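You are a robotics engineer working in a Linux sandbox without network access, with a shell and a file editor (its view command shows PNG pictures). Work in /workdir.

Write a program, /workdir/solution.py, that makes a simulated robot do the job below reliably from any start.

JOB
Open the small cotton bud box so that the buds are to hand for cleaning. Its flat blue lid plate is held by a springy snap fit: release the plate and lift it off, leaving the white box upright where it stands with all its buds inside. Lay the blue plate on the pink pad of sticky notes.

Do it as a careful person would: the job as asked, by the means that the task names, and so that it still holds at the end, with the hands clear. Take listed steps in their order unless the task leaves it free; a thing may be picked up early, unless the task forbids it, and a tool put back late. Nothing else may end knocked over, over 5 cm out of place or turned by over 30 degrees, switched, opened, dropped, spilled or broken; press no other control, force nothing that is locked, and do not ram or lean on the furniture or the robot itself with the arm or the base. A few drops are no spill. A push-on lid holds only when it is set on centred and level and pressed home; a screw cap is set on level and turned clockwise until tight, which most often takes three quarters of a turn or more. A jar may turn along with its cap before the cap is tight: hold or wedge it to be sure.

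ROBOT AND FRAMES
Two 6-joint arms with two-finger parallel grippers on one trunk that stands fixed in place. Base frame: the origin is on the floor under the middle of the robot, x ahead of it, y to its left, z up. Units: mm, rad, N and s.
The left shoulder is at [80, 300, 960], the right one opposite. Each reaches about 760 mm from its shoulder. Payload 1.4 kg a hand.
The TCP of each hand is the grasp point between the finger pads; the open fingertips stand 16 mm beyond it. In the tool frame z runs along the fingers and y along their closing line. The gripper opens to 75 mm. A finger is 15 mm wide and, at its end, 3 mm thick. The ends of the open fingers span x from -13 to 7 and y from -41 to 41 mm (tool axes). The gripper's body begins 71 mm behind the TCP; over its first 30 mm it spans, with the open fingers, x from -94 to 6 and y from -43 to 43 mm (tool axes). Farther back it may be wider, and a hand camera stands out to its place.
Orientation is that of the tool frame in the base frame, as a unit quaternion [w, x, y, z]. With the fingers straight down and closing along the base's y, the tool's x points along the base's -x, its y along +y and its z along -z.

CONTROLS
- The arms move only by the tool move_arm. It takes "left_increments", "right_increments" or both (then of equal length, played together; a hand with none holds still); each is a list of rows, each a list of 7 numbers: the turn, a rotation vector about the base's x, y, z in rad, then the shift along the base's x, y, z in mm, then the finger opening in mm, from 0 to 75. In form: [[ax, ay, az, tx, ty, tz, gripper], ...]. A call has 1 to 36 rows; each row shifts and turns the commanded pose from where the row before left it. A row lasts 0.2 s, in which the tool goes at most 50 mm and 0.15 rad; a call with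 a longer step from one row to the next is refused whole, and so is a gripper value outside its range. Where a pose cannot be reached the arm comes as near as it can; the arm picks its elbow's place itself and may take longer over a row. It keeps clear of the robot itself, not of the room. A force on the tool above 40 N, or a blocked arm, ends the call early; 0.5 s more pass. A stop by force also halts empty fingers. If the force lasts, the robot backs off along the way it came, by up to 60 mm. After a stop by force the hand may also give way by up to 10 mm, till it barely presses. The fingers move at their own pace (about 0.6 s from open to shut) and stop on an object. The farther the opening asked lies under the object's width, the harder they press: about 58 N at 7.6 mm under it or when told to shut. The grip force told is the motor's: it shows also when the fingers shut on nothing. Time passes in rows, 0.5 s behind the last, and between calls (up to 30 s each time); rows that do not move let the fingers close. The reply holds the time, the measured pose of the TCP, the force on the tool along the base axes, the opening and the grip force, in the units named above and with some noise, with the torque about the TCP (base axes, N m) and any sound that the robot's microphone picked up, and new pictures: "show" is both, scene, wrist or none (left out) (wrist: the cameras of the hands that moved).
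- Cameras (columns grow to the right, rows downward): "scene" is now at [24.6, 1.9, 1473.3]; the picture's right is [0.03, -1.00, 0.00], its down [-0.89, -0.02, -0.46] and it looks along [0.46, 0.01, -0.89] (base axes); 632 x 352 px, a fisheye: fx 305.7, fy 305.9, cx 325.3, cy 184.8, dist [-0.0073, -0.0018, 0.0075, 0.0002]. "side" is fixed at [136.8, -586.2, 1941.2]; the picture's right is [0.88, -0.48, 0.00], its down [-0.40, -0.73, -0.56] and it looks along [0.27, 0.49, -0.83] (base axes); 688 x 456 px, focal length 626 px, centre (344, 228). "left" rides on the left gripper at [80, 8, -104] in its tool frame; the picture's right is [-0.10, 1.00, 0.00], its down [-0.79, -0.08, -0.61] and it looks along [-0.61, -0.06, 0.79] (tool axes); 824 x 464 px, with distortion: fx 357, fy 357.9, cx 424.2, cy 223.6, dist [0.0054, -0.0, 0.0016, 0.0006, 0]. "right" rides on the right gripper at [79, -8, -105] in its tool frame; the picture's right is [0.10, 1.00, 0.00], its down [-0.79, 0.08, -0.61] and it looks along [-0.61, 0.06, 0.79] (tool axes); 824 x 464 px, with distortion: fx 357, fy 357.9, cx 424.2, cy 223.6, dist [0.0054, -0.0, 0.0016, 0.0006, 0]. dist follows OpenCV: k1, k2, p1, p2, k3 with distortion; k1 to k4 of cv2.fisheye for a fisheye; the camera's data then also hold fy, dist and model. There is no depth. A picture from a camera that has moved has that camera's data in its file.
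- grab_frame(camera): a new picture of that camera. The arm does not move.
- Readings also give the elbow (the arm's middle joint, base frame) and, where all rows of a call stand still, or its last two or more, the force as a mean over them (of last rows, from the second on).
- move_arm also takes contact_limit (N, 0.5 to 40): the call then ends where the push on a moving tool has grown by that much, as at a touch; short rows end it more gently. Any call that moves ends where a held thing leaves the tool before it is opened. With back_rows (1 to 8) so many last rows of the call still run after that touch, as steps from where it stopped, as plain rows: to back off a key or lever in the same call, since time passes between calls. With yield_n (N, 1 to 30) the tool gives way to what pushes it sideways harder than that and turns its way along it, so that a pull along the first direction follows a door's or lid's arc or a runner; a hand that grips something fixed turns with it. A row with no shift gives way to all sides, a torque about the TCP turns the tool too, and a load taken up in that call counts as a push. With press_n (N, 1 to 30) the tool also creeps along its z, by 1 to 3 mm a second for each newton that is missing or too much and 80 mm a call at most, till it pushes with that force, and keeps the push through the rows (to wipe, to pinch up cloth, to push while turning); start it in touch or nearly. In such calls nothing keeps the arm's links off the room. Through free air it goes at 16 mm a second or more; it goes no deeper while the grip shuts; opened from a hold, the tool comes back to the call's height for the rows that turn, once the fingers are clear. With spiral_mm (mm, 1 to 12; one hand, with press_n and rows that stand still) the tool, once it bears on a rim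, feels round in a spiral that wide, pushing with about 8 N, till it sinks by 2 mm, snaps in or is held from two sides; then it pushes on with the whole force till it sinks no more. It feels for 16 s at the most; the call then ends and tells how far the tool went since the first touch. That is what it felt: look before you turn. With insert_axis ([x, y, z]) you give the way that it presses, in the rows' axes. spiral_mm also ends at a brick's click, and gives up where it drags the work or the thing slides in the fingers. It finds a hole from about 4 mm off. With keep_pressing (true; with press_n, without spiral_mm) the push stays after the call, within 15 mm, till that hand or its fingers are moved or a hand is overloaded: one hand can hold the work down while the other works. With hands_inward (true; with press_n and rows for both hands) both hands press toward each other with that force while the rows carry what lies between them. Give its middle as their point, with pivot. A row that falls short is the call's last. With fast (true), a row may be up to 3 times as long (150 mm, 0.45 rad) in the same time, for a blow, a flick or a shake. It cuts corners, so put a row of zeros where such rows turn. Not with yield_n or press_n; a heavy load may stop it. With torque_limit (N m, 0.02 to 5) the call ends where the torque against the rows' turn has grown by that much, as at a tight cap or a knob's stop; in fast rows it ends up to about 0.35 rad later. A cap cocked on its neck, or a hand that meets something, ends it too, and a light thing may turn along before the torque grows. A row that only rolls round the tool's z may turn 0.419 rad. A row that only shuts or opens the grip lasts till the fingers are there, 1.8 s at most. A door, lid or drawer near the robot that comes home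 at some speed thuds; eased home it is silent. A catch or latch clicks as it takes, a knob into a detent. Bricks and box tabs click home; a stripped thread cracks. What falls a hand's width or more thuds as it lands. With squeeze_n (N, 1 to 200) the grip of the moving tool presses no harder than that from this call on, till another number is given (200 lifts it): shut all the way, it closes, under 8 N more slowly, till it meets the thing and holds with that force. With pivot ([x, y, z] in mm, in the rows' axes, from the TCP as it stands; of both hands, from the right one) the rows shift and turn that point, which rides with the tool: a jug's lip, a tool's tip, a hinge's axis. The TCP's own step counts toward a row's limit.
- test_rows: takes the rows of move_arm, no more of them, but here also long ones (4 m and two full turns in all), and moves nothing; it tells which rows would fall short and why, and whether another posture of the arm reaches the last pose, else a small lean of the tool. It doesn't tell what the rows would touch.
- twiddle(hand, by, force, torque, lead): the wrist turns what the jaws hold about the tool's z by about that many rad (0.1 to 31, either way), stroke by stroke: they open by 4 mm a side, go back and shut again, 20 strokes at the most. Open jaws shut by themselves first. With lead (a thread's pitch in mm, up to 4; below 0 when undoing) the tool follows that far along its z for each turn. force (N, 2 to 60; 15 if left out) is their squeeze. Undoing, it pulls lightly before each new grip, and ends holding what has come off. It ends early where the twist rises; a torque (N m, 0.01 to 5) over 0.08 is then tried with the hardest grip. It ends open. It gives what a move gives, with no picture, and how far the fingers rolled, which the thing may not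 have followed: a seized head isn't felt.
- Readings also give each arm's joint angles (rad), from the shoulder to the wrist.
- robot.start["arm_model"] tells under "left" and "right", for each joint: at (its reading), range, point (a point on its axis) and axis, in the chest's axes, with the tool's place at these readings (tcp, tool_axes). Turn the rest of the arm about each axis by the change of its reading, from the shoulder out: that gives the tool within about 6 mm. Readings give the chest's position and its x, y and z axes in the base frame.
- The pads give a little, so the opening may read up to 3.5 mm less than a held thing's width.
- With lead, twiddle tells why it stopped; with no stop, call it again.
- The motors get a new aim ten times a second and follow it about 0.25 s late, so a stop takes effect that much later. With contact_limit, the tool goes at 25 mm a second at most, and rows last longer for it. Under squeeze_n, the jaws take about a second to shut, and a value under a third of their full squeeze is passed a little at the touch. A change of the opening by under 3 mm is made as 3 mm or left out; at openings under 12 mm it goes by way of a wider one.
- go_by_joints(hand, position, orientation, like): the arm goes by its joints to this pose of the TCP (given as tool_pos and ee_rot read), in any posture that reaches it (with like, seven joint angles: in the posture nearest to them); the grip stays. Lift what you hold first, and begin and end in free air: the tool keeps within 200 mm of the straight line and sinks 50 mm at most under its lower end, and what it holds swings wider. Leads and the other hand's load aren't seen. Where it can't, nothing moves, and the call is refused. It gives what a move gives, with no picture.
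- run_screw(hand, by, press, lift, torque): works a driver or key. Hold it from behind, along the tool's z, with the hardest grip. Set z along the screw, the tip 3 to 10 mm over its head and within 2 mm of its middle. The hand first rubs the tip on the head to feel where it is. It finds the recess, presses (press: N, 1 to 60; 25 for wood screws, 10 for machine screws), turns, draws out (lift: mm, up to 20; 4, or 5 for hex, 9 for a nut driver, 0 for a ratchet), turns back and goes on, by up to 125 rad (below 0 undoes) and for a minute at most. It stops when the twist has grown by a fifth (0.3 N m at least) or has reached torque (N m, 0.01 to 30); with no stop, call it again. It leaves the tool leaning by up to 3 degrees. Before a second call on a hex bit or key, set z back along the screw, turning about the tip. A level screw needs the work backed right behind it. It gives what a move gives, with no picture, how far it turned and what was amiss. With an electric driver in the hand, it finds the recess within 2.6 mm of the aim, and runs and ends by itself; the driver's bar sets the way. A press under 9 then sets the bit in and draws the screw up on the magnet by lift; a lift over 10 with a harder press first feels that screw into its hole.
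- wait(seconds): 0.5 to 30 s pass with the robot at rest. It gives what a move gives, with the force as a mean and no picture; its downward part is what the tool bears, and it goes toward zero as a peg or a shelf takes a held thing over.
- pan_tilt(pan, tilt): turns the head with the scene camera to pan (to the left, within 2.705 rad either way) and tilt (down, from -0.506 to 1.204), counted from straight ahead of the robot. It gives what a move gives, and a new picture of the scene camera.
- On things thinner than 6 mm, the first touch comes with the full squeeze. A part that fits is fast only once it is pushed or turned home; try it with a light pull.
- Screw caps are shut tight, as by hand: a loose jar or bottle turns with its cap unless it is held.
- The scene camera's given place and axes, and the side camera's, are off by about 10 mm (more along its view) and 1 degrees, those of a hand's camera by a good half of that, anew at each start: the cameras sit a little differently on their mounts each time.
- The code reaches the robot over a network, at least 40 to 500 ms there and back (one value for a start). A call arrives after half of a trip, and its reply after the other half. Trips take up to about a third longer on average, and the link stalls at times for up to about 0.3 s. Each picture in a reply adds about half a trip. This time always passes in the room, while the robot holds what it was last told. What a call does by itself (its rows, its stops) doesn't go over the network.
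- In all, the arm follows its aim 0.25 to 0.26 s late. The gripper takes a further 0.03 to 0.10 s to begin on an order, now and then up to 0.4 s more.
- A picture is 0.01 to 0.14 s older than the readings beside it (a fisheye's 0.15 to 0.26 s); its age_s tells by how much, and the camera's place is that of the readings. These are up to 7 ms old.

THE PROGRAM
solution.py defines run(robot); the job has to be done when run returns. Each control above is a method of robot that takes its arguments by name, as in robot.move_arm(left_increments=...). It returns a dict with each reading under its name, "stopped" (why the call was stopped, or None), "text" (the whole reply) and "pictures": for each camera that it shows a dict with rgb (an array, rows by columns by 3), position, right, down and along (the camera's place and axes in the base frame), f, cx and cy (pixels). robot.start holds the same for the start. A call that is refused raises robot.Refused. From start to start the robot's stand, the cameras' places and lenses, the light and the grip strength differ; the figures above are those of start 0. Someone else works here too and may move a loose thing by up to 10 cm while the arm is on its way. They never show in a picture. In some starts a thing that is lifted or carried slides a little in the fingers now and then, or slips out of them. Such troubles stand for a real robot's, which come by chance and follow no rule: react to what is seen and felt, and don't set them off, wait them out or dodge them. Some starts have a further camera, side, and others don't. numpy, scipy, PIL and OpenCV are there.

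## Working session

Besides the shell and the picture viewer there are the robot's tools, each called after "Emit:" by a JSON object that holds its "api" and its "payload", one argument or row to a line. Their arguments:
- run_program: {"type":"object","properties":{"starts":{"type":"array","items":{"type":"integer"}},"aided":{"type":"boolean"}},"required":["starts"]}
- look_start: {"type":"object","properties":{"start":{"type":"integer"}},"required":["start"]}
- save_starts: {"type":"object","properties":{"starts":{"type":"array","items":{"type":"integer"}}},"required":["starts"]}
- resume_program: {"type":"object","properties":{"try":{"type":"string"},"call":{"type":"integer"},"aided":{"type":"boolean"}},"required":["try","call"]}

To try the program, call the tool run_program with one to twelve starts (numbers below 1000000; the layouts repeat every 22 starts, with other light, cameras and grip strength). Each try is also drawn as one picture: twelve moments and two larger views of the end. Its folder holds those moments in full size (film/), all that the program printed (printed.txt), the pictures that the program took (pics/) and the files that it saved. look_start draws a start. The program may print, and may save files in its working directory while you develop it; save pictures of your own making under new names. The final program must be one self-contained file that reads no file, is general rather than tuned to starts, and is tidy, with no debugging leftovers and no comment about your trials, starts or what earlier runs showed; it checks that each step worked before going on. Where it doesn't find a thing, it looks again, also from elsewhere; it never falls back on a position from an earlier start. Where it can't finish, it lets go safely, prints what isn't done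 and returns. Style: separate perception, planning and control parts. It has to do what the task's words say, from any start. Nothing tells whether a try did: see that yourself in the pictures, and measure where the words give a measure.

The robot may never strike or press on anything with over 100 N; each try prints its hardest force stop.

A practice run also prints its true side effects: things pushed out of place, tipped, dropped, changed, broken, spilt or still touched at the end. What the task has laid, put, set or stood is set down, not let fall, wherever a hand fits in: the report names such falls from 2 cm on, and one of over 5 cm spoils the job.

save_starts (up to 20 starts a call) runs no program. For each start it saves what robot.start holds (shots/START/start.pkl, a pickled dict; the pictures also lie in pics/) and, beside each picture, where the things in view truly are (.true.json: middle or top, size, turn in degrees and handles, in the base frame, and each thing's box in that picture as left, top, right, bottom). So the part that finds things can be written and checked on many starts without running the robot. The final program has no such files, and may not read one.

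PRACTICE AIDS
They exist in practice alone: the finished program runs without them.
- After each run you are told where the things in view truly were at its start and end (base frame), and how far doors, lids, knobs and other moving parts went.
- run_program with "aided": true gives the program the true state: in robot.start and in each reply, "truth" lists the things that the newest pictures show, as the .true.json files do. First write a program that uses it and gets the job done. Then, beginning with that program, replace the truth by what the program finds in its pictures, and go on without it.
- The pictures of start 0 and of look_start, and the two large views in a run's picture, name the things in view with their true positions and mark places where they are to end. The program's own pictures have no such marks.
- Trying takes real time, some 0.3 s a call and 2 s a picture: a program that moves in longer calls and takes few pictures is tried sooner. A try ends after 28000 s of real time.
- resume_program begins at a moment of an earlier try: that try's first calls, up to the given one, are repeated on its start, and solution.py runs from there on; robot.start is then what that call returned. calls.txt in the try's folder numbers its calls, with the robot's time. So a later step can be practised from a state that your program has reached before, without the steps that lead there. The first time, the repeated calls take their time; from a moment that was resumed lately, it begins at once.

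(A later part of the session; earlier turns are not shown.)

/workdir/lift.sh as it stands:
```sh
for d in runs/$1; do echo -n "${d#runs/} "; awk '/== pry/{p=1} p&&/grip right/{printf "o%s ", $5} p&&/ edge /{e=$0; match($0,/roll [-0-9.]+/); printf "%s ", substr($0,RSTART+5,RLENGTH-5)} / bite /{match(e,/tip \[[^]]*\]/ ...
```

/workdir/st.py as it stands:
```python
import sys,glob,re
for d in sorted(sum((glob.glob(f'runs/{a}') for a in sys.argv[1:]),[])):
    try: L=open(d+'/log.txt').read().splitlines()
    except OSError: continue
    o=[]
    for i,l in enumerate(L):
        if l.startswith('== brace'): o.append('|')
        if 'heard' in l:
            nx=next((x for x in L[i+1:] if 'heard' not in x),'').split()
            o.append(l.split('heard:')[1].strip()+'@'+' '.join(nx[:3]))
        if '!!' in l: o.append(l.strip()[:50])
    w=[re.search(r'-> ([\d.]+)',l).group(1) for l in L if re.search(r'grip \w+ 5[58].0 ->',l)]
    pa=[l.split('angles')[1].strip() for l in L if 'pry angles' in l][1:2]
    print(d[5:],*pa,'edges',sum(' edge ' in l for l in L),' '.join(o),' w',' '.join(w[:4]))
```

```bash
cd /workdir && cat src/e_job.py
```

```text
# --------------------------------------------------------------------- job

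class Job:
    NARROWEST = 58.0  # the opening asked for in each grip

    def __init__(self, robot):
        self.link = Link(robot)
        self.arms = [Arm(self.link, hand) for hand in ("left", "right")]
        self.holder, self.prier = self.arms
        self.ready = False
        self.box = None    # the pose of its lid when shut
        self.pad = None    # its pose as last seen
        self.grasp = None  # in which the plate is carried

    def latched(self):
        """The snap fit pops as it lets go, and snaps as it takes again."""
        heard = [sound for sound in self.link.sounds if sound in ("pop", "snap")]
        return heard[-1:] != ["pop"]

    def plate_in_fingers(self):
        return LID.size[1] - 4 < self.holder.read("grip_width") < LID.size[1] + 3

    def carrying(self):
        return self.grasp is not None and self.plate_in_fingers()

    def give_holding_to(self, hand):
        self.holder, self.prier = sorted(self.arms, key=lambda arm: arm.hand != hand)
        self.holder.grip(OPEN)

    # Looking

    def survey(self, thing):
        """A thing's rough pose, from the first turn of the head that shows it."""
        for pan, tilt in HEAD_POSES:
            found = spot(self.link.look_round(pan, tilt), thing)
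            if found is not None:
                return found
        raise Setback(f"the head's camera does not find the {thing.name}")

    def search(self):
        """The loose plate's rough pose. On its back it shows only a thin blue rim, too thin for the head's camera."""
        try:
            return self.survey(LID)
        except Setback:
            holder = self.holder
        for target in search_views(self.pad, self.box):
            if holder.can_reach(target):
                holder.move(target, learn=True)
                found = spot(holder.look(), LID, least_fill=0.1)
                if found is not None:
                    self.withdraw(holder)
                    return found
        raise Setback("no camera finds the plate")

    def inspect(self, arm, thing, guess, views, degrees, millimetres, level=True):
        """A thing's pose as this hand sees it, from the first of the views that shows it."""
        for target in views:
            if arm.can_reach(target):
                arm.move(target, learn=True)
                found = locate(arm.look(), thing, guess, degrees, millimetres)
                if found is not None and not level:
                    return found
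                if found is not None and slant(found) < MOST_SKEW:
                    return arm.level_by(found)
        raise Setback(f"the {arm.hand} hand's camera does not find the {thing.name}")

    def measure(self, lid, leeway):
        """The lid's pose from close by: by its outline from above, by its front edge from below."""
        view = self.holder.look()
        above = within(lid, view.eye)[2] > 15
        found = locate(view, LID, lid, 3, leeway / 2) if above else front_edge(view, lid, leeway)
        if found is None or distance(found, lid) > leeway + 5:
            raise Setback("the plate is not where it was")
        return found

    def sight_on_box(self, lid):
        lid = self.inspect(self.holder, LID, lid, far_views(lid), 6, 35)
        return self.inspect(self.holder, LID, lid, near_views(lid), (2, 2, 3), 10)

    def sight_on_pad(self, pad):
        for degrees, millimetres in (((5, 5, 10), 45), ((2, 2, 3), 10)):
            views = steep_views(landing_place(self.holder, pad))
            pad = self.inspect(self.holder, PAD, pad, views, degrees, millimetres)
        return pad

    def find_pad(self):
        """Looks for the pad where it was last seen, and failing that all round."""
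        try:
            self.pad = self.sight_on_pad(self.pad)
        except Setback:
            if not self.carrying():
                raise
            self.withdraw(self.holder)
            self.pad = self.sight_on_pad(self.survey(PAD))

    # Getting ready, getting near and getting clear

    def raise_arms(self):
        for arm in self.arms:
            way_up, rests = rest_poses(arm.side)
            arm.move(way_up, learn=True)
            for rest in rests:
                arm.move(rest, learn=True)
                shift = camera_shift(arm.look(), arm.tool(), arm.read("grip_width"))
                if shift is not None:
                    arm.camera_shift = shift
                    break
        self.ready = True

    def approach(self, lid, pitch, stroke):
        """Brings the holder's open fingers round the lid's near end. Gives the lid's pose as last seen.

        The first part of the stroke is repeated, with a better aim each time, until the camera shows it to be
        true; only then does it go on to its end. Coming always the same way, the joints' play does no harm.
        """
        holder, aim, (start, check, end) = self.holder, np.zeros(3), np.array(stroke, float)
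        for count, tolerance in enumerate(np.linspace(1.0, 2.5, 8)):
            holder.move(lid @ tip_pose(start + aim, pitch), 10)
            holder.move(lid @ tip_pose(check + aim, pitch), 4)
            aim = aim + (check - within(lid, holder.tip())) / min(count + 1, 3)
            seen = self.measure(lid, 12)
            turned = np.linalg.norm(turn_between(lid, seen)) > np.radians(2.5)
            lid, off = seen, within(seen, holder.tip()) - check
            if abs(off[1]) < tolerance and np.linalg.norm(off) < tolerance + 2.5 and not turned:
                holder.slide(lid[:3, :3] @ (end - check - off * (1, 0, 1)), 2.5)
                return lid
        raise Setback("the fingers cannot be centred on the plate")

    def withdraw(self, arm):
        """Back along the fingers, up, and aside."""
        rest = rest_poses(arm.side)[1][0]
        if distance(arm.reading(), rest) < 40:
            return
        if arm.tip()[2] < 990:
            back = nudged(arm.tool(), -40 * arm.tool()[:3, 2] + (0, 0, 8))
            up = nudged(back, (-20, 0, max(990 - apply(back, FINGERTIP)[2], 0) / 2))
            for target, step in ((back, 8), (up, 15)):
                if arm.can_reach(target):
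                    arm.move(target, step)
        if arm.can_reach(rest):
            arm.move(rest)
        else:
            arm.swing(rest)

    def get_clear(self):
        """Takes the hands off everything but a plate that is safely held."""
        self.withdraw(self.prier)
        if not self.carrying():
            self.grasp = None
            self.holder.grip(OPEN)
            self.withdraw(self.holder)

    # Releasing the plate

    def sight_with_prier(self, lid):
        """The lid as the prier sees it, and the prier's poses for it. Leaves the prier waiting beside the box."""
        prier = self.prier
        prier.grip(0)
        lid = self.inspect(prier, LID, lid, rolled_views(prier, lid, PRY_FAR_VIEWS), (6, 6, 10), 45)
        if lid[2, 3] - self.pad[2, 3] < LEAST_BOX_LEVEL:
            raise Setback("the box stands too low for the hand camera to pass")
        poser = pry_poses(prier, lid)
        lid = self.inspect(prier, LID, lid, [lid @ poser(*place) for place in PRY_NEAR_VIEWS], (2, 2, 3), 12)
        poser = pry_poses(prier, lid)
        prier.move(lid @ poser(PRY_X, 105, 25), learn=True)
        return lid, poser

    def grip_walls(self, lid):
        """Grips the box at its near end by the walls alone. Gives the lid's pose before and after."""
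        holder = self.holder
        holder.move(lid @ tip_pose((LID_FRONT - 26, 0, 2), WALL_PITCH), 12, learn=True)
        before = lid = self.measure(lid, 20)
        x = WALL_GRIP_X
        for _ in range(5):
            lid = self.measure(self.approach(lid, WALL_PITCH, wall_stroke(x)), 8)
            x = within(lid, holder.tip())[0]
            width = holder.grip(self.NARROWEST, 12, rows=4)
            if BOX_WIDTH - 1.4 < width < BOX_WIDTH + 0.3 and holder.grip(self.NARROWEST - 3, rows=3) > BOX_WIDTH - 2.2:
                return before, nudged(lid, lid[:3, 1] * within(lid, holder.tip())[1])
            x += -2.0 if width > BOX_WIDTH else 1.5
            holder.grip(OPEN)
        raise Setback("the fingers get no hold on the box's walls")

    def brace(self, lid, held, at_wall, weight, preload):
        """The holder leans the box on its support, most on the pried side; the hands press against each other."""
        inward, ahead = -self.prier.side * lid[:3, 1], -self.prier.side * lid[:3, 0]
        self.prier.bear(at_wall, preload / 2 * inward)
        force, moment = (0, 0, -weight) - preload * inward, weight * PRY_LEVER * ahead
        self.holder.bear(nudged(held, spin=np.radians(1) * ahead), force, moment)
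        self.prier.bear(at_wall, preload * inward)

    def ease(self, lid, preload):
        inward = -self.prier.side * lid[:3, 1]
        self.prier.bear(self.prier.tool(), preload / 2 * inward)
        self.holder.bear(self.holder.tool())
        self.prier.bear(self.prier.tool())

    def pry(self, lid, poser):
        """Opens the prier's fingers under the brim until the plate pops and stands propped up."""
        prier, held = self.prier, self.holder.tool()
        prier.move(lid @ poser(PRY_X, 70, 8), 15, learn=True)
        for weight, preload in PRY_LOADS:
            prier.move(lid @ poser(PRY_X, LID_SIDE + 10, PRY_Z), 5)
            at_wall = lid @ poser(PRY_X, LID_SIDE - 1, PRY_Z)
            prier.move(at_wall, 3)
            self.brace(lid, held, at_wall, weight, preload)
            for opening, prop in PRY_STEPS:
                prier.grip(opening)
                if not self.latched():
                    prier.grip(prop)
                    self.ease(lid, preload)
                    return
            self.ease(lid, preload)
            prier.move(lid @ poser(PRY_X, LID_SIDE + 18, PRY_Z + 8), 4)
            prier.grip(0)
        raise Setback("the snap fit does not let go")

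    def lower_prop(self, lid):
        """Lets the propped plate down until it slants only a little. Gives its pose."""
        self.holder.move(lid @ tip_pose(FROM_FRONT.lookout, FROM_FRONT.pitch), 10, learn=True)
        for _ in range(5):
            lid = self.measure(lid, 25)
            if slant(lid) < MOST_PROP_SLANT:
                return lid
            self.prier.grip(max(self.prier.opening - np.clip(slant(lid) - 5, 3.2, 5), 0))
        raise Setback("the plate stays too steep to be taken")

    def release(self, lid):
        """Frees the plate and lets go of the box. Gives the pose of the plate, which rests on the prier."""
        self.give_holding_to(choose_holder(lid))
        holder = self.holder
        prier_lid, poser = self.sight_with_prier(lid)
        lid = self.sight_on_box(prier_lid)
        if np.linalg.norm(lid[:2, 3] - prier_lid[:2, 3]) > 28:
            raise Setback("the box has been moved")
        self.box = lid
        before, lid = self.grip_walls(lid)
        self.pry(prier_lid @ pose(within(before, lid[:3, 3]) * (1, 1, 0)), poser)
        holder.grip(OPEN)
        holder.move(nudged(holder.tool(), lid[:3, :3] @ (-20, 0, 4)), 4)
        lid = self.lower_prop(lid)
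        if self.latched():
            raise Setback("the plate has snapped in again")
        return lid

    # Moving the plate

    def straddle(self, lid, grasp):
        """Brings the open fingers beside the long edges of the loose plate. Gives its pose."""
        self.holder.move(lid @ tip_pose(grasp.lookout, grasp.pitch), 10, learn=True)
        return self.approach(self.measure(lid, 25), grasp.pitch, grasp.stroke)

    def straddle_on_box(self, lid):
        """Does so until the camera shows that neither finger has come down on top of the plate."""
        for _ in range(4):
            lid = self.measure(self.straddle(lid, FROM_FRONT), 12)
            if bite(self.holder.tool(), lid) > LEAST_BITE + 1:
                return lid
        raise Setback("the fingers do not get round the plate")

    def grip_plate(self):
        self.holder.grip(self.NARROWEST, LIGHT_SQUEEZE, rows=4)
        if self.latched():
            raise Setback("the plate has snapped in again")
        if not self.plate_in_fingers():
            self.holder.move(nudged(self.holder.tool(), (-8, 0, 8)), 3)
            raise Setback("the fingers missed the plate")

    def take_from_box(self, lid):
        """Lifts the loose plate, makes sure that it is well held and the box stays behind, and draws it back."""
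        holder = self.holder
        lid = self.straddle_on_box(lid)
        self.grip_plate()
        gripped = holder.tool()
        holder.move(nudged(gripped, (0, 0, 24)), 3)
        view, expected = holder.look(), holder.tool() @ np.linalg.inv(gripped) @ lid
        seen = front_edge(view, expected, 15)
        lifted = expected if seen is None else seen
        if bite(holder.tool(), lifted) < LEAST_BITE:
            holder.move(gripped, 3)
            raise Setback("the fingers barely hold the plate")
        if not hangs_free(view, lifted):
            holder.move(gripped, 3)
            if abs(lid[2, 1]) < np.sin(np.radians(2)):  # it sits flush, so it is latched whatever was heard
                self.link.sounds.clear()
            raise Setback("the plate has not come free of the box")
        self.grasp = FROM_FRONT
        holder.grip(self.NARROWEST, FIRM_SQUEEZE)
        carried = levelled(lid) @ tip_pose(np.add(FROM_FRONT.stroke[-1], (0, 0, 40)), FROM_FRONT.pitch - 3)
        holder.move(carried, 6)
        self.withdraw(self.prier)
        holder.move(nudged(carried, (-130, 0, 0)), 15)

    def take_from_desk(self, lid):
        """Takes up a plate that lies on the desk or on the pad."""
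        arm, lid = choose_grip(self.arms, lid)
        self.give_holding_to(arm.hand)
        lid = self.inspect(arm, LID, lid, steep_views(lid), 10, 45, level=False)
        lid = self.inspect(arm, LID, lid, steep_views(lid), 5, 10, level=False)
        self.straddle(lid, FROM_ABOVE)
        self.grip_plate()
        self.grasp = FROM_ABOVE
        arm.grip(self.NARROWEST, FIRM_SQUEEZE)
        arm.move(nudged(arm.tool(), (0, 0, 40)), 6)

    def take_again(self):
        """Takes the loose plate from wherever it lies."""
        lid = self.search()
        if lid[2, 3] - self.pad[2, 3] > LEAST_BOX_LEVEL:
            self.give_holding_to(choose_holder(lid))
            lid = self.inspect(self.holder, LID, lid, far_views(lid), 8, 45, level=False)
        if lid[2, 3] - self.pad[2, 3] > LEAST_BOX_LEVEL:
            self.take_from_box(self.inspect(self.holder, LID, lid, near_views(lid), 5, 10, level=False))
        else:
            self.withdraw(self.holder)
            self.take_from_desk(lid)

    def lay(self, place, on_pad=True):
        """Lowers the plate onto a place; in a light grip it tips level about its far end as that lands."""
        holder = self.holder
        pitch = max(self.grasp.pitch, LANDING_PITCH)
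        arc = landing_arc(self.grasp, pitch)
        holder.move(place @ tip_pose(arc[0] + (0, 0, 25), pitch), 12, learn=True)
        if not self.carrying():
            raise Setback("the plate slipped out of the fingers")
        if on_pad and not pad_shows(holder.look(), place @ pose((0, 0, LID_HEIGHT))):
            raise Setback("the pad is no longer under the plate")
        holder.move(place @ tip_pose(arc[0], pitch), 5)
        holder.grip(self.NARROWEST, PIVOT_SQUEEZE)
        for point in arc[1:]:
            holder.move(place @ tip_pose(point, pitch), 4)
        self.grasp = None
        holder.grip(OPEN, rows=2)
        holder.move(nudged(holder.tool(), place[:3, :3] @ (-18, 0, 26)), 5)

    def check(self, place):
        """Makes sure that the plate lies flat on the middle of the pad."""
        on_pad = place @ pose((0, 0, LID_HEIGHT))
        lid = self.inspect(self.holder, LID, on_pad, steep_views(place), (3, 3, 6), 15, level=False)
        if distance(lid, on_pad) > 18 or slant(lid) > 6 or not pad_round(self.holder.look(), lid):
            raise Setback("the plate does not lie on the pad")

    def attempt(self):
        """Does what is left of the job."""
        if not self.ready:
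            self.raise_arms()
        self.get_clear()
        if self.latched():
            lid, self.pad = self.survey(LID), self.survey(PAD)
            self.take_from_box(self.release(lid))
        elif not self.carrying():
            self.take_again()
        self.find_pad()
        place = landing_place(self.holder, self.pad)
        self.lay(place)
        self.check(place)
        self.get_clear()

    def give_up(self):
        """Sets a carried plate down on the desk, where the pad was, and gets clear."""
        if self.carrying():
            self.lay(nudged(landing_place(self.holder, self.pad), (0, 0, -PAD.size[2])), on_pad=False)
        self.get_clear()


def run(robot):
    job = Job(robot)
    for _ in range(ATTEMPTS):
        try:
            job.attempt()
        except Setback as setback:
            print(f"Setback: {setback}.")
        else:
            print("Done: the box is open and its plate lies on the pad.")
            return
    print("Not done: the box is still shut." if job.latched() else "Not done: the plate is off, but not on the pad.")
    try:
        job.give_up()
    except Setback as setback:
        print(f"The hands are not clear: {setback}.")
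```

```bash
cd /workdir && sh lift.sh '055*'; python st.py '055*'; ls runs/055_start59
```

```text
055_start55 -16.2 o18.4 -14.1 o13.3 -12.2 o8.8 -10.3 o2.7 -4.3 | -4.2 -3.4 -4.2 -4.1 -4.0 [-28.7 -0.1 -10.3] B10.3 -3.5 [-26.9 0.2 -8.9] B8.9 True 1.10 1.47 ;; 
055_start58 -6.9 | -6.8 -6.5 -6.5 -6.2 [-27.2 -1.1 -7.6] B7.1 -6.8 [-27.9 -0.4 -7.4] B7.4 True 0.77 0.95 ;; 
055_start59 -6.8 | -7.1 -6.9 -7.0 -7.2 -7.2 [-28. 0. -10.4] B10.4 -2.0 -2.1 -2.1 [-28.6 2. -10.6] B10.5 -0.5 [-29. -0.4 -8.6] B7.5 True 0.83 1.25 ;; 
055_start60 -4.5 | -4.5 -4.5 -4.5 [-26.7 -1. -8.9] B8.8 -4.1 [-26.9 0.1 -9.2] B9.1 True 1.53 1.41 ;; 
055_start61 -4.5 | -4.5 -4.3 -4.4 -4.5 [-28.9 -0.6 -11.7] B11.6 -4.7 [-28.3 0.1 -10. ] B9.6 True 0.54 1.26 ;; 
055_start62 -4.9 | -4.9 -5.4 -5.6 -5.9 [-28.4 0.2 -9.5] B9.4 -4.5 [-28. 0.1 -5.1] B4.5 True 0.81 0.70 ;; 
055_start63 -10.4 o14.8 -6.0 | -5.9 -5.9 -5.8 [-28.4 0.2 -8.1] B7.8 -5.7 [-27.8 -0.1 -8.2] B8.0 True 0.87 1.11 ;; 
055_start64 -4.7 | -4.8 -4.3 -4.0 [-26.1 -0.8 -7.6] B7.0 -5.3 [-26.9 0.2 -6.6] B6.3 True 1.18 0.79 ;; 
055_start65 -10.9 o17.5 -7.2 o14.6 -5.7 | -5.7 -5.4 -5.4 -5.4 -5.3 [-28.7 1.5 -9.3] B9.2 -5.1 [-27. 0. -7.9] B7.9 True 1.54 1.18 ;; 
055_start66 -5.6 | -5.6 -5.6 -5.6 [-27. -0.3 -8.1] B8.0 -4.9 [-26.5 -0. -7.7] B7.3 True 1.36 1.11 ;; 
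055_start67 -12.8 o15.5 -8.3 o11.5 -5.9 | -6.0 -6.0 -5.9 -5.9 [-27.6 -1.4 -8.6] B8.6 -6.3 [-29. -0.1 -8.7] B8.4 True 0.72 1.24 ;; 
055_start68 -3.5 | -3.5 -3.2 -3.1 [-26.6 -0.9 -8.1] B7.8 -3.0 [-27.1 -0. -8.8] B8.6 True 1.18 1.37 ;; 
055_start55 [ 2. 54. 78.] edges 15 | pop@grip right 17  w 65.6 65.3 67.7 67.0
055_start58 [ 2. 50. 76.] edges 10 | pop@grip right 13  w 65.5 65.0 67.6 67.0
055_start59 [ 2. 54. 78.] edges 14 | pop@grip right 13 !! move: the left arm was stopped (stopped in row  !! take_from_box: the left arm was stopped (stoppe !! move: the right arm was stopped (stopped in row !! withdraw: the right arm was stopped (stopped in  w 65.5 65.2 67.7 67.3
055_start60 [ 2. 54. 78.] edges 9 pop@grip left 55.0 |  w 65.8 65.1 67.6 66.9
055_start61 [ 2. 54. 78.] edges 9 pop@grip left 55.0 | !! move: the left arm was stopped (stopped in row  !! lay: the left arm was stopped (stopped in row 6  w 65.8 65.3 67.4 67.0
055_start62 [ 2. 54. 78.] edges 11 pop@grip left 58.0 |  w 65.9 65.6 67.5 67.0
055_start63 [ 2. 54. 78.] edges 11 | pop@grip right 13  w 65.8 65.0 67.3 67.1
055_start64 [ 2. 54. 78.] edges 8 pop@grip left 58.0 |  w 65.7 65.1 67.5 66.9
055_start65 [ 2. 54. 78.] edges 12 | pop@grip right 17  w 65.7 65.2 67.3 67.0
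055_start66 [ 2. 54. 78.] edges 9 pop@grip left 55.0 |  w 65.8 65.1 67.5 66.8
055_start67 [ 2. 46. 74.] edges 16 | | !! bear: the left arm was stopped (stopped in row  !! brace: the left arm was stopped (stopped in row !! pry: the left arm was stopped (stopped in row 4 !! release: the left arm was stopped (stopped in r | pop@grip right 13  w 66.2 65.5 65.5 65.2
055_start68 [ 2. 54. 78.] edges 9 pop@grip left 55.0 |  w 65.6 65.3 67.7 67.0
calls.txt
film
film.png
log.txt
pics
printed.txt
solution.py
views.pkl
```

```bash
cd /workdir && cat src/a_geom.py src/c_arm.py src/d_plan.py
```

```text
"""Opens the cotton bud box and lays its blue lid plate on the pink pad.

One hand (the holder) grips the box by its walls, just under the plate. The other (the prier) sets its shut
fingers against a long wall and opens them, so that the upper one lifts the plate's brim out of the snap fit
and props it up. The holder then takes the plate by its edges and lays it on the pad.
"""
from collections import namedtuple

import cv2
import numpy as np
from scipy.ndimage import map_coordinates
from scipy.optimize import least_squares
from scipy.spatial.transform import Rotation


class Setback(Exception):
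    """A step did not work."""


# ---------------------------------------------------------------- geometry
# Poses are 4 x 4 matrices; lengths are in mm. A thing's frame lies in the middle of its top face,
# with x along its length, away from the robot.

LEVEL_TOOL = np.array([[0., 0., 1.], [0., 1., 0.], [-1., 0., 0.]])  # fingers ahead, camera below
FINGERTIP = np.array([5.0, 0.0, 16.0])  # midway between the fingers' corners on the camera's side (tool frame)
TIP_THICKNESS = 2.6
OPEN = 75.0


def pose(position=(0, 0, 0), rotation=np.eye(3)):
    result = np.eye(4)
    result[:3, :3], result[:3, 3] = rotation, position
    return result


def turn(vector):
    return Rotation.from_rotvec(vector).as_matrix()


def turn_between(start, end):
    """Rotation vector, in the outer frame, that leads from one pose to another."""
    return Rotation.from_matrix(end[:3, :3] @ start[:3, :3].T).as_rotvec()


def apply(frame, points):
    return np.asarray(points, float) @ frame[:3, :3].T + frame[:3, 3]


def within(frame, points):
    """Points of the outer frame, as seen from a pose."""
    return (np.asarray(points, float) - frame[:3, 3]) @ frame[:3, :3]


def nudged(frame, shift=(0, 0, 0), spin=(0, 0, 0)):
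    """The pose shifted along, and turned in place about, the outer frame's axes."""
    return pose(frame[:3, 3] + shift, turn(spin) @ frame[:3, :3])


def swung(frame, rotation, centre):
    """The pose turned about a point of the outer frame."""
    return pose(centre + rotation @ (frame[:3, 3] - centre), rotation @ frame[:3, :3])


def levelled(frame):
    return pose(frame[:3, 3], turn([0, 0, np.arctan2(frame[1, 0], frame[0, 0])]))


def slant(frame):
    """Degrees by which a thing is out of level."""
    return np.degrees(np.arccos(min(frame[2, 2], 1.0)))


def distance(first, second):
    return np.linalg.norm(first[:3, 3] - second[:3, 3])


def tip_pose(position, pitch, yaw=0.0, roll=0.0):
    """Tool pose with the fingertips at a place. Degrees: pitch below the level, yaw to the left, roll."""
    axes = Rotation.from_euler("ZYX", [yaw, pitch, roll], degrees=True).as_matrix() @ LEVEL_TOOL
    return pose(position - axes @ FINGERTIP, axes)


def block_corners(size):
    length, width, height = size
    return np.array([(a * length / 2, b * width / 2, z) for z in (0, -height)
                     for a, b in ((-1, -1), (1, -1), (1, 1), (-1, 1))])


# ----------------------------------------------------------------- control

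class Kinematics:
    """The six moving joints of one arm, from the robot's own model of it."""

    def __init__(self, start, hand):
        model = start["arm_model"][hand]
        self.used = [i for i, axis in enumerate(model["axis"]) if np.any(axis)]
        axes = np.array(model["axis"], float)[self.used]
        self.axes = axes / np.linalg.norm(axes, axis=1, keepdims=True)
        self.points = np.array(model["point"], float)[self.used]
        self.rest = np.array(model["at"], float)[self.used]
        self.low, self.high = np.array(model["range"], float)[self.used].T
        self.chest = pose(start["chest position"], np.array(start["chest axes"], float).T)
        self.tool = pose(model["tcp"], Rotation.from_matrix(np.array(model["tool_axes"]).T).as_matrix())

    def forward(self, angles):
        """Tool pose and its Jacobian."""
        frame, axes, points = self.chest, [], []
        for axis, point, rotation in zip(self.axes, self.points, turn(self.axes * (angles - self.rest)[:, None])):
            axes.append(frame[:3, :3] @ axis)
            points.append(apply(frame, point))
            frame = frame @ pose(point - rotation @ point, rotation)
        frame = frame @ self.tool
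        return frame, np.vstack([np.cross(axes, frame[:3, 3] - np.array(points)).T, np.array(axes).T])

    def inverse(self, target, angles):
        """Joint angles for a tool pose, sought from the given ones, and how far off they leave it."""
        scale = np.array([1, 1, 1, 200, 200, 200.0])
        for _ in range(40):
            frame, jacobian = self.forward(angles)
            error = scale * np.r_[target[:3, 3] - frame[:3, 3], turn_between(frame, target)]
            if np.linalg.norm(error) < 0.01:
                break
            jacobian = scale[:, None] * jacobian
            step = np.linalg.solve(jacobian.T @ jacobian + 4 * np.eye(6), jacobian.T @ error)
            angles = np.clip(angles + step * min(1, 0.3 / np.abs(step).max()), self.low, self.high)
        return angles, np.linalg.norm(error)


class Link:
    """The robot, with its newest readings and all that its microphone has heard."""

    def __init__(self, robot):
        self.robot, self.reply, self.sounds = robot, robot.start, []

    def call(self, name, **arguments):
        try:
            self.reply = {**self.reply, "stopped": None, **getattr(self.robot, name)(**arguments)}
        except self.robot.Refused as refusal:
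            raise Setback(f"{name} was refused ({refusal})") from None
        for line in self.reply["text"].splitlines():
            if line.startswith("heard:"):
                self.sounds += line.replace(",", " ").split()[1:]
        return self.reply

    def look_round(self, pan, tilt):
        self.call("pan_tilt", pan=pan, tilt=tilt)
        self.call("wait", seconds=0.5)
        return View(self.call("grab_frame", camera="scene")["pictures"]["scene"])


class Arm:
    """One arm with its gripper and camera.

    Each joint is commanded ahead by as much as its friction holds it back. The hand lies a few degrees from
    how it is read; `skew` holds that turn. Poses given to and by the methods are the hand's true ones.
    """

    FRICTION = np.array([4.5, 17.0, 11.0, 10.0, 7.0, 3.0]) / 1000  # rad
    STIFFNESS = np.array([80.0, 80.0, 80.0, 10.0, 10.0, 10.0])     # N m / rad

    def __init__(self, link, hand):
        self.link, self.hand = link, hand
        self.side = 1 if hand == "left" else -1
        self.model = Kinematics(link.reply, hand)
        self.command = self.reading()
        self.opening = OPEN
        self.camera_shift = np.zeros(3)
        self.skew = np.eye(3)
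        self.lag = np.array([-self.FRICTION, self.FRICTION])

    def read(self, name):
        return self.link.reply[f"{self.hand}_{name}"]

    def reading(self):
        w, x, y, z = self.read("ee_rot")
        return pose(self.read("tool_pos"), Rotation.from_quat([x, y, z, w]).as_matrix())

    def tip(self):
        return apply(self.reading(), FINGERTIP)

    def tool(self):
        return swung(self.reading(), self.skew, self.tip())

    def as_read(self, frame):
        return swung(frame, self.skew.T, apply(frame, FINGERTIP))

    def angles(self, reading):
        return self.model.inverse(reading, np.array(self.read("joint angles"))[self.model.used])[0]

    def look(self):
        picture = self.link.call("grab_frame", camera=self.hand)["pictures"][self.hand]
        return View(picture, self.tool() @ pose(self.camera_shift) @ np.linalg.inv(self.reading()))

    def level_by(self, frame):
        """Learns the skew from a level thing that was just seen at this pose. Gives the thing's true pose."""
        rotation = levelled(frame)[:3, :3] @ frame[:3, :3].T
        self.skew = rotation @ self.skew
        return swung(frame, rotation, self.tip())

    def send(self, commands, **options):
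        """Plays commanded poses, one a row."""
        rows, last = [], self.command
        for command in commands:
            spin, shift = turn_between(last, command), command[:3, 3] - last[:3, 3]
            parts = int(max(np.linalg.norm(spin) / 0.145, np.linalg.norm(shift) / 48)) + 1
            rows += [[*map(float, spin / parts), *map(float, shift / parts), self.opening]] * parts
            last = command
        for first in range(0, len(rows), 36):
            reply = self.link.call("move_arm", **{f"{self.hand}_increments": rows[first:first + 36]}, **options)
            if reply["stopped"]:
                self.command = self.reading()
                raise Setback(f"the {self.hand} arm was stopped ({reply['stopped']})")
        self.command = last

    def joint_path(self, target, step):
        """Joint angles along the straight way from where the tool is to a pose; None if it leaves the arm's reach."""
        start, target = self.reading(), self.as_read(target)
        path = [self.angles(start)]
        shift, spin = target[:3, 3] - start[:3, 3], turn_between(start, target)
        count = int(max(np.linalg.norm(shift), 250 * np.linalg.norm(spin)) / step) + 1
        for part in np.arange(1, count + 1) / count:
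            angles, error = self.model.inverse(nudged(start, part * shift, part * spin), path[-1])
            if error > 1:
                return None
            path.append(angles)

    def can_reach(self, target, spare=0.0):
        return self.joint_path(nudged(target, (spare, 0, 0)), 40) is not None

    def move(self, target, step=25.0, learn=False):
        """Straight to a pose, `step` mm a row. A move through free air can also tell how far the joints lag."""
        path = self.joint_path(target, step)
        if path is None:
            raise Setback(f"the {self.hand} hand cannot reach {np.round(target[:3, 3])}")
        side, commands = np.zeros(6), []
        for before, angles in zip(path, path[1:]):
            side = np.clip(side + (angles - before) / 0.0012, -1, 1)
            commands.append(self.model.forward(angles + self.lag.mean(0) + side * (self.lag[1] - self.lag[0]) / 2)[0])
        self.send(commands + commands[-1:])
        if learn:
            angles = self.angles(self.reading())
            behind = self.angles(self.command) - angles
            for joint in np.flatnonzero((np.abs(side) == 1) & ((angles - path[0]) * side > 0.005)):
                index = int(side[joint] > 0)
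                self.lag[index, joint] += np.clip(0.6 * (behind[joint] - self.lag[index, joint]), -0.006, 0.006)

    def swing(self, target):
        """To a pose by the joints, for where the straight way would leave their ranges."""
        start, end = self.angles(self.command), self.model.inverse(target, self.model.rest)[0]
        self.send([self.model.forward(start + (end - start) * part)[0] for part in np.linspace(0, 1, 25)[1:]])

    def slide(self, shift, step):
        """Shifts the command as it stands, so that a stroke goes on with the same lag and play in the joints."""
        count = int(np.linalg.norm(shift) / step) + 1
        self.send([nudged(self.command, np.multiply(shift, min(row / count, 1))) for row in range(1, count + 2)])

    def bear(self, target, force=(0, 0, 0), moment=(0, 0, 0)):
        """Commands a pose plus what makes the soft joints press there (N and N m, base axes)."""
        angles = self.angles(self.as_read(target))
        give = self.model.forward(angles)[1].T @ np.r_[np.array(force) / 1000, moment] / self.STIFFNESS
        start, end = self.angles(self.command), angles + self.lag.mean(0) + give
        self.send([self.model.forward(start + (end - start) * part)[0] for part in np.linspace(0, 1, 5)[1:]])

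    def grip(self, opening, squeeze=200, rows=1):
        """Sets the fingers; gives the opening that they come to."""
        self.opening = float(opening)
        self.send([self.command] * rows, squeeze_n=squeeze)
        return self.read("grip_width")


# ---------------------------------------------------------------- planning
# Places are those of the fingertips. Unless told otherwise, they are in the frame of the thing worked on.
# `side` is 1 for the left hand and -1 for the right one. Angles are in degrees.

ATTEMPTS = 6
HEAD_POSES = [(0.0, 0.85), (0.4, 0.85), (-0.4, 0.85), (0.0, 0.6), (0.0, 1.1)]  # pan and tilt, rad
MOST_SKEW = 13.0  # a level thing that seems to slant by more has been seen wrongly
LEAST_BOX_LEVEL = 65.0  # above the pad; the hand camera hangs under the level fingers

WALL_PITCH = 9.0
WALL_GRIP_X = LID_FRONT + 3.5  # the tapered fingers reach the walls and still pass under the plate's corners

PRY_X, PRY_Z = -2.0, -13.0
PRY_ANGLES = [(2, 54, 78), (2, 50, 76), (2, 46, 74), (2, 42, 70)]  # pitch, yaw and roll
PRY_FAR_VIEWS = [(-115, 10, 90), (-140, -10, 80), (-125, 50, 110)]
PRY_NEAR_VIEWS = [(-55, 20, 60), (-70, 10, 70), (-80, 30, 60)]
PRY_STEPS = [(5, 16), (9, 17), (13, 20), (17, 23), (21, 25)]  # an opening, and the one that props a plate freed by then
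PRY_LOADS = [(6.0, 2.5), (6.8, 3.5), (6.8, 4.5)]  # N, round by round: the box on its support, the prier on the wall
PRY_LEVER = 0.036  # m, from the box's middle to where the brim is lifted
MOST_PROP_SLANT = 7.0  # round a steeper plate, the fingertip on the low side would pinch the box's wall as well

LIGHT_SQUEEZE, FIRM_SQUEEZE, PIVOT_SQUEEZE = 14, 45, 5  # N
LEAST_BITE = 3.5  # held with less, the plate may spring out of the fingers
LANDING_PITCH = 42.0  # keeps the hand camera above the desk

# A grasp of the plate by its long edges: the hand's pitch, where it first looks from, and its stroke.
# The one from the front stays short of where the prier props the plate.
Grasp = namedtuple("Grasp", "pitch lookout stroke")
FROM_FRONT = Grasp(16.0, (-66, 0, 26), [(-61, 0, 22), (-41, 0, 2), (-29, 0, -10)])
FROM_ABOVE = Grasp(46.0, (-45, 0, 45), [(-35, 0, 38), (-20, 0, 11), (-10, 0, -7)])


def choose_holder(lid):
    """The left hand holds, unless the box stands on the robot's right."""
    return "left" if lid[1, 3] > -40 else "right"


def rest_poses(side):
    """Base frame: the way up from the start, and poses aside of the work that show the fingertips against the wall."""
    way_up = tip_pose((421, 300 * side, 963), 70)
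    angles = [(15, -10), (8, 5), (20, -20)]
    return way_up, [tip_pose((574, 227 * side, 1071), pitch, yaw * side) for pitch, yaw in angles]


def viewpoints(frame, places):
    """Poses from which the hand camera sees a thing, each turned towards it. A place is (back, aside, up, pitch)."""
    return [levelled(frame) @ tip_pose((-back, aside, up), pitch, -np.degrees(np.arctan2(aside, back + 130)))
            for back, aside, up, pitch in places]


def far_views(frame):
    places = [(180, 0, 80, 42), (180, 0, 60, 35), (170, 50, 70, 38), (170, -50, 70, 38), (220, 0, 40, 28)]
    return viewpoints(frame, places)


def near_views(frame):
    return viewpoints(frame, [(115, 0, 55, 33), (125, 0, 55, 28), (125, 25, 55, 28), (125, -25, 55, 28)])


def steep_views(frame):
    return viewpoints(frame, [(80, 0, 80, 50), (110, 0, 115, 52), (80, 35, 85, 50), (80, -35, 85, 50), (90, 0, 70, 44)])


def search_views(pad, box):
    """They show the desk round the pad, and then the box's support."""
    over_desk = [(130, 0, 120, 64), (130, 90, 120, 64), (130, -90, 120, 64), (170, 0, 90, 55)]
    return viewpoints(pad, over_desk) + viewpoints(box, [(170, 0, 80, 42)])


def rolled_views(prier, lid, places):
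    """Like viewpoints, for the rolled hand of the prier. A place is (along the box, out from its middle, up)."""
    side = prier.side
    return [levelled(lid) @ tip_pose((x, out * side, z), 12, -52 * side, -75 * side) for x, out, z in places]


def wall_stroke(x):
    """Start, check and end of the way to the grip on the walls. It passes over the support's rim and ends on it."""
    return [(LID_FRONT - 28, 0, 14 - BOX_HEIGHT), (LID_FRONT - 5, 0, 3 - BOX_HEIGHT), (x, 0, -0.5 - BOX_HEIGHT)]


def pry_poses(prier, lid):
    """Gives the prier's pose for a place (along the box, out from its middle, up): the fingers lie one above
    the other and point as squarely at the long wall as the arm's reach allows."""
    def poser(pitch, yaw, roll):
        return lambda x, out, z: tip_pose((x, out * prier.side, z), pitch, -yaw * prier.side, -roll * prier.side)

    for angles in PRY_ANGLES:
        if prier.can_reach(lid @ poser(*angles)(PRY_X, LID_SIDE - 4, PRY_Z), 10):
            return poser(*angles)
    raise Setback("the box's long wall is out of reach")


def bite(tool, lid):
    """How far the higher of the two fingertips reaches under the top of the plate."""
    return -within(lid, apply(tool, [FINGERTIP + (0, side * LID_SIDE, 0) for side in (-1, 1)]))[:, 2].max()


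def choose_grip(arms, lid):
    """The arm, and the plate's pose from the end to be taken, for a plate that lies about."""
    ends = [end for end in (lid, lid @ pose(rotation=turn([0, 0, np.pi]))) if end[0, 0] > -0.25]

    def awkwardness(way):
        arm, end = way
        return abs(arm.side * (np.arctan2(end[1, 0], end[0, 0]) - end[1, 3] / 400) + 0.7)

    for arm, end in sorted(((arm, end) for arm in arms for end in ends), key=awkwardness):
        if arm.can_reach(end @ tip_pose(FROM_ABOVE.stroke[-1], FROM_ABOVE.pitch)):
            return arm, end
    raise Setback("the plate lies out of reach")


def landing_place(arm, pad):
    """Where the plate is to lie: square with the pad if the arm reaches that, else turned as suits the arm."""
    turned = [pose(pad[:3, 3], turn([0, 0, np.radians(-yaw * arm.side)])) for yaw in (0, 15, 30, 45)]
    for place in [pad] + turned:
        if all(arm.can_reach(place @ tip_pose((-10, 0, z), FROM_ABOVE.pitch)) for z in (0, 60)):
            return place
    raise Setback("the pad lies out of reach")


def landing_arc(grasp, pitch):
    """The way down to the pad, on which the plate's lower end does not slide while it tips level."""
    x, tilt = grasp.stroke[-1][0], pitch - grasp.pitch
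    reach = PAD.size[0] / 2 - x + 5
    angles = np.radians(np.linspace(1.25 * tilt + 4, 0, int(tilt / 10) + 2))
    return np.column_stack([x - 2 + reach * (1 - np.cos(angles)), 0 * angles, reach * np.sin(angles) - 1])
```

```bash
cd /workdir && cat src/b_perc.py; cat src/x_trace.py
```

```text
# -------------------------------------------------------------- perception

class View:
    """A picture with its camera model; `correction` leads from the camera's given pose to its true one."""

    def __init__(self, picture, correction=np.eye(4)):
        self.rgb = picture["rgb"].astype(np.float32)
        self.light = cv2.GaussianBlur(self.rgb.mean(2), (0, 0), 0.7)
        self.cast = np.median((self.rgb[..., 1] + 12) / (self.rgb[..., 0] + 12))  # usual green over red
        axes = np.array([picture["right"], picture["down"], picture["along"]], float).T
        self.pose = correction @ pose(picture["position"], Rotation.from_matrix(axes).as_matrix())
        self.eye = self.pose[:3, 3]
        self.matrix = np.array([[picture["f"], 0, picture["cx"]],
                                [0, picture.get("fy", picture["f"]), picture["cy"]], [0, 0, 1]], float)
        self.dist = np.array(picture.get("dist", np.zeros(5)), float)
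        self.lens = cv2.fisheye if picture.get("model") == "fisheye" else cv2

    def project(self, points):
        local = within(self.pose, np.atleast_2d(points))[None]
        return self.lens.projectPoints(local, np.zeros(3), np.zeros(3), self.matrix, self.dist)[0].reshape(-1, 2)

    def rays(self, pixels):
        """Directions through these pixels, scaled to a depth of one."""
        flat = self.lens.undistortPoints(np.array(pixels, float).reshape(1, -1, 2), self.matrix, self.dist)
        return np.insert(flat.reshape(-1, 2), 2, 1, axis=1) @ self.pose[:3, :3].T

    def shows(self, pixels):
        """Which of these pixels lie clear of the picture's border."""
        return np.all((pixels > 3) & (pixels < np.array(self.light.shape[::-1]) - 4), axis=-1)

    def over_red(self, layer):
        return np.log((layer + 12) / (self.rgb[..., 0] + 12) / self.cast)

    def blueness(self):
        """How far green and blue both exceed red, beyond the picture's cast; about 0.5 on the lid, lit or not."""
        return self.over_red(self.rgb[..., 1:].min(2))

    def pinkness(self):
        """How far red exceeds green; about 0.3 on the pad."""
        return -self.over_red(self.rgb[..., 1])


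Thing = namedtuple("Thing", "name size colour level")
LID = Thing("blue plate", (92.0, 68.0, 1.5), View.blueness, 0.2)
PAD = Thing("pink pad", (76.0, 76.0, 10.0), View.pinkness, 0.18)
LID_FRONT, LID_SIDE = -LID.size[0] / 2, LID.size[1] / 2
LID_HEIGHT = 4.5   # with the plug under the plate
BOX_HEIGHT = 24.0  # with the lid on
BOX_WIDTH = 66.0
WORK_SPACE = np.array([[300, -550, 680], [950, 550, 1080]])


def sample(image, pixels):
    return map_coordinates(image, [pixels[..., 1], pixels[..., 0]], order=1, mode="nearest")


def patches(colour, level, least_area):
    """Pixel lists of the connected patches in which a colour map exceeds a level."""
    mask = (cv2.GaussianBlur(colour, (0, 0), 0.8) > level).astype(np.uint8)
    count, labels, stats, _ = cv2.connectedComponentsWithStats(mask)
    return [np.argwhere(labels == i)[:, ::-1].astype(float) for i in range(1, count)
            if stats[i, cv2.CC_STAT_AREA] >= least_area]


def trimmed(view, pixels):
    """A patch with its blurred border redrawn half way between its own colour and that of its surroundings."""
    mask = np.zeros(view.light.shape, np.uint8)
    mask[tuple(np.int32(pixels).T[::-1])] = 1
    near, far = (cv2.dilate(mask, np.ones((size, size))) > 0 for size in (3, 7))
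    inside, outside = np.median(view.rgb[mask > 0], axis=0), np.median(view.rgb[far & ~near], axis=0)
    return np.argwhere(near & ((view.rgb - (inside + outside) / 2) @ (inside - outside) > 0))[:, ::-1].astype(float)


def spot(view, thing, least_fill=0.7):
    """Rough pose of a level thing anywhere in a view from above, or None. Its size tells its distance."""
    colour, (length, width, _) = thing.colour(view), thing.size
    found = []
    for patch in patches(colour, thing.level, 80):
        pixels = trimmed(view, patch)
        if len(pixels) < 60:
            continue
        rays = view.rays(pixels)
        if rays[:, 2].max() > -0.1 or not view.shows(pixels).all():
            continue
        flat = np.float32(1000 * rays[:, :2] / -rays[:, 2:])
        middle, sides, angle = cv2.minAreaRect(flat)
        if sides[0] < sides[1]:
            sides, angle = sides[::-1], angle + 90
        fill = len(pixels) / (cv2.contourArea(cv2.convexHull(np.float32(pixels))) + 1)
        square = cv2.contourArea(cv2.convexHull(flat)) / (sides[0] * sides[1] + 1e-6)
        stretch = abs(np.log(sides[0] / (sides[1] + 1e-6) * width / length))
        if fill < least_fill or square < 0.8 or stretch > 0.3:
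            continue
        period = 90 if length == width else 180
        yaw = np.radians((angle + period / 2) % period - period / 2)
        place = view.eye + np.sqrt(length * width / (sides[0] * sides[1])) * np.r_[middle, -1000]
        if np.all((WORK_SPACE[0] < place) & (place < WORK_SPACE[1])):
            found.append((square - stretch + np.median(sample(colour, pixels)), pose(place, turn([0, 0, yaw]))))
    return max(found, key=lambda entry: entry[0])[1] if found else None


def varied(guess, view, change):
    """A thing's pose when the camera is off by a turn (rad) and the thing's place by a shift."""
    return nudged(swung(guess, turn(change[:3]), view.eye), change[3:])


def visible_corners(view, frame, size):
    """Corners of those faces of a block that face the camera, save its underside."""
    eye, corners = within(frame, view.eye), block_corners(size)
    facing = (corners[:, :2] * np.sign(eye[:2]) > 0) & (np.abs(eye[:2]) > np.array(size[:2]) / 2)
    keep = facing.any(1) | ((corners[:, 2] == 0) & (eye[2] > 0))
    return corners[keep] if keep.any() else corners


def fit_extent(view, pixels, size, guess, spread):
    """Change of a block's pose that makes it reach as far as a patch in all directions, and the misfit in pixels."""
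    angles = np.linspace(0, 2 * np.pi, 24, endpoint=False)
    directions = np.array([np.cos(angles), np.sin(angles)])
    extent = (pixels @ directions).max(0) + 0.5
    cut_off = ~view.shows(pixels[(pixels @ directions).argmax(0)])

    def misfit(change):
        frame = varied(guess, view, change)
        beyond = (view.project(apply(frame, visible_corners(view, frame, size))) @ directions).max(0) - extent
        return np.where(cut_off, np.minimum(beyond, 0), beyond)

    change = least_squares(lambda c: np.r_[misfit(c), c / spread], np.zeros(6), x_scale=spread).x
    return change, np.sqrt(np.mean(misfit(change) ** 2))


def outline_samples(view, frame, size):
    """Points (block frame) along a block's outline in the picture, with their outward normals and weights."""
    corners = visible_corners(view, frame, size)
    pixels = view.project(apply(frame, corners))
    hull = cv2.convexHull(pixels.astype(np.float32), returnPoints=False).ravel()
    points, normals, weights = [], [], []
    for a, b in zip(hull, np.roll(hull, -1)):
        along = pixels[b] - pixels[a]
        length = np.linalg.norm(along)
        if not 1.5 < length < 2000:
            continue
        normal = np.array([along[1], -along[0]]) / length
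        normal *= np.sign(normal @ (pixels[a] - pixels.mean(0)))
        for part in np.linspace(3 / length, 1 - 3 / length, int(length / 3)) if length > 12 else [0.5]:
            points.append(corners[a] + part * (corners[b] - corners[a]))
            normals.append(normal)
            weights.append(1.0 if length > 12 else 2.5)
    return np.array(points), np.array(normals), np.array(weights)


def fit_outline(view, colour, thing, guess, change, spread):
    """Refines a change of pose on the colour edges round a thing. Also gives the share of its outline found."""
    layers = [cv2.GaussianBlur(layer.copy(), (0, 0), 0.7) for layer in (colour, view.rgb[..., 0], view.rgb[..., 2])]
    dark = 0.3 * np.median(view.light)
    for reach in (5.0, 3.5, 2.5, 2.5):
        frame = varied(guess, view, change)
        points, normals, weights = outline_samples(view, frame, thing.size)
        if len(points) < 10:
            return change, 0.0
        pixels = view.project(apply(frame, points))
        steps = np.arange(-reach, reach + 0.01, 0.25)
        lines = pixels[:, None] + steps[None, :, None] * normals[:, None]
        fall, red, blue = (sample(layer, lines - 1.5 * normals[:, None]) - sample(layer, lines + 1.5 * normals[:, None])
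                           for layer in layers)
        strength = np.sqrt(np.clip(fall, 0, None)) * np.hypot(red, blue)
        crest = np.clip(strength - 0.6 * strength.max(1, keepdims=True), 0, None) + 1e-9
        edges = pixels + normals * ((crest * steps).sum(1) / crest.sum(1))[:, None]
        good = (fall.max(1) > 0.6 * thing.level) & view.shows(pixels)
        maybe_hidden = sample(view.light, pixels + 5 * normals)[good] < dark  # it may go on behind a finger
        if good.sum() < 10:
            return change, 0.0

        def misfit(c):
            return ((view.project(apply(varied(guess, view, c), points[good])) - edges[good]) * normals[good]).sum(1)

        def cost(c):
            error = np.minimum(misfit(c), np.where(maybe_hidden, 0, np.inf))
            return np.r_[weights[good] * error / np.sqrt(1 + np.abs(error) / 0.7), c / spread]

        change = least_squares(cost, change, x_scale=spread).x
    return change, np.sum(np.abs(misfit(change)) < 1.0) / len(points)


def locate(view, thing, guess, degrees, millimetres):
    """Pose of a thing that is expected within so much of a guess, or None."""
    colour = thing.colour(view)
    spread = np.r_[np.radians(np.broadcast_to(degrees, 3)), np.full(3, millimetres)]
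    span = np.ptp(view.project(apply(guess, block_corners(thing.size))), axis=0).max()
    best, best_share = None, 0.4
    for pixels in patches(colour, thing.level, span):
        if not 0.45 * span < np.ptp(pixels, axis=0).max() < 2.2 * span:
            continue
        change, error = fit_extent(view, pixels, thing.size, guess, spread)
        if error < 2 + 0.04 * span:
            change, share = fit_outline(view, colour, thing, guess, change, spread)
            if share > best_share:
                best, best_share = varied(guess, view, change), share
    return best


def strip_length(blue, red):
    """How many samples of a profile, taken outward, lie on the lid. A bright ground shows its end best in red."""
    end = np.argmax(np.cumsum(blue - 0.35 * np.median(blue[:len(blue) // 2])))
    near = red[max(end - 10, 0):end + 15]
    if near[-1] > 2 * near[0]:
        end += np.argmax(near > (near[0] + near[-1]) / 2) - 10.5
    return end


def front_corners(view, pixels):
    """The two ends of the lid's top front edge in a patch that shows the lid from below, or None."""
    columns = np.unique(pixels[:, 0])
    upper = np.array([pixels[pixels[:, 0] == column, 1].max() for column in columns])  # the camera hangs upside down
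    keep = np.ones(len(columns), bool)
    for _ in range(4):
        line = np.polyfit(columns[keep], upper[keep], 1)
        error = np.abs(np.polyval(line, columns) - upper)
        keep = error <= max(np.percentile(error, 70), 1.0)
    if np.median(error) > 1:
        return None

    def profile(image, places, offsets):
        rows = np.polyval(line, places) + offsets[:, None]
        return sample(image, np.stack(np.broadcast_arrays(places, rows), axis=-1))

    red, blue = view.rgb[..., 0], view.blueness()
    offsets = np.arange(-3, 3.01, 0.25)
    rise = np.median(profile(red, columns, offsets + 0.75) - profile(red, columns, offsets - 0.75), axis=1)
    line[1] += np.average(offsets, weights=np.clip(rise - 0.6 * rise.max(), 0, None) + 1e-9)
    middle, face, ends = columns.mean(), np.arange(-2.5, -0.9, 0.5), []
    for step in (-0.25, 0.25):
        places = middle + step * np.arange(3 * len(columns))
        length = strip_length(profile(blue, places, face).mean(0), profile(red, places, face).mean(0))
        ends.append(middle + step * length)
    return np.column_stack([ends, np.polyval(line, ends)])


def front_edge(view, guess, leeway):
    """The lid's pose, with its place and roll measured from its front edge; None if it is not near the guess."""
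    ends = np.array([[LID_FRONT, side * LID_SIDE, 0] for side in (-1, 1)])
    span = np.ptp(view.project(apply(guess, ends))[:, 0])
    ahead = guess[:3, 0]
    streaked = cv2.blur(view.blueness(), (7, 1))
    for pixels in sorted(patches(streaked, 0.75 * LID.level, span), key=len, reverse=True):
        corners = front_corners(view, pixels) if 0.7 * span < np.ptp(pixels[:, 0]) < 1.5 * span else None
        if corners is None:
            continue
        rays = view.rays(corners)
        rays /= (rays @ ahead)[:, None]
        across = rays[1] - rays[0]
        middle = view.eye + rays.mean(0) * LID.size[1] / (np.linalg.norm(across) + 1e-9)
        if np.linalg.norm(middle - apply(guess, ends.mean(0))) < leeway:
            across *= np.sign(across @ guess[:3, 1]) / np.linalg.norm(across)
            axes = np.column_stack([ahead, across, np.cross(ahead, across)])
            return pose(middle - axes @ ends.mean(0), axes)
    return None


def along_lines(view, image, frame, line, offsets):
    """A picture's values along a line of points (in a thing's frame), one row for each offset of the line."""
    return np.array([sample(image, view.project(apply(frame, np.add(line, offset)))) for offset in offsets])


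def hangs_free(view, lid):
    """Whether both long edges of the lid stand out, seen from below. A box under it would hide them."""
    red, contrasts = np.log(view.rgb[..., 0] + 12), []
    for side in (-1, 1):
        edge = [(x, side * LID_SIDE, -LID.size[2]) for x in range(-20, -5)]
        across = np.median(along_lines(view, red, lid, edge, [(0, y, 0) for y in np.arange(-4, 4.1, 0.5)]), axis=1)
        contrasts.append(np.abs(across[4:] - across[:-4]).max())
    return min(contrasts) > 0.33


def pad_shows(view, lid):
    """Whether the pad is seen right under the front edge of a lid at this pose."""
    edge = [(LID_FRONT, y, 0) for y in range(-24, 25, 2)]
    pink = along_lines(view, view.pinkness(), lid, edge, [(0, 0, -depth) for depth in range(2, 22)]) > PAD.level
    return np.sum(pink.mean(1) > 0.8) >= 3


def pad_round(view, lid):
    """Whether the pad is seen along part of the lid's outline."""
    points, normals, _ = outline_samples(view, lid, LID.size)
    if len(points) == 0:
        return False
    return np.mean(sample(view.pinkness(), view.project(apply(lid, points)) + 3 * normals) > PAD.level) > 0.15


def camera_shift(view, tool, opening):
    """How far a hand camera sits from its given place (tool axes), told by where it sees the fingertips."""
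    half = np.array([0, (opening + TIP_THICKNESS) / 2, 0])
    rays = []
    for tip in (FINGERTIP - half, FINGERTIP + half):
        expected, root = view.project(apply(tool, [tip, tip - [8, 0, 30]]))
        outward = (expected - root) / np.linalg.norm(expected - root)
        corner = np.int32(expected) - 55
        window = view.light[corner[1]:corner[1] + 110, corner[0]:corner[0] + 110]
        finger, behind = np.percentile(window, [3, 70])
        dark = patches(-window, -(finger + behind) / 2, 150)
        if behind < 1.6 * finger or not dark:
            return None
        pixels = max(dark, key=len) + corner
        reach = pixels @ outward
        end = pixels[reach > reach.max() - 2.0]
        if np.ptp(end, axis=0).max() > 14:
            return None
        rays.append(view.rays([end.mean(0) + 1.2 * outward])[0] @ tool[:3, :3])
    depths = np.linalg.lstsq(np.column_stack([-rays[0], rays[1]]), 2 * half, rcond=None)[0]
    shift = FINGERTIP - (depths[0] * rays[0] + depths[1] * rays[1]) / 2 - within(tool, view.eye)
    return shift if np.linalg.norm(shift) < 30 else None




def _mv(r,arm,target,*a,**k):
    f=DEV.get('frame')
    if f is None or arm is not DEV['job'].holder: return
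    log(f"    move {stamp()} want {within(f,apply(target,FINGERTIP))} {ypr(np.linalg.inv(f)@target)} got {within(f,arm.tip())} {ypr(np.linalg.inv(f)@arm.tool())} lag {(arm.lag*1000).round().astype(int).tolist()}")
wrap(Arm,'move',_mv)
```

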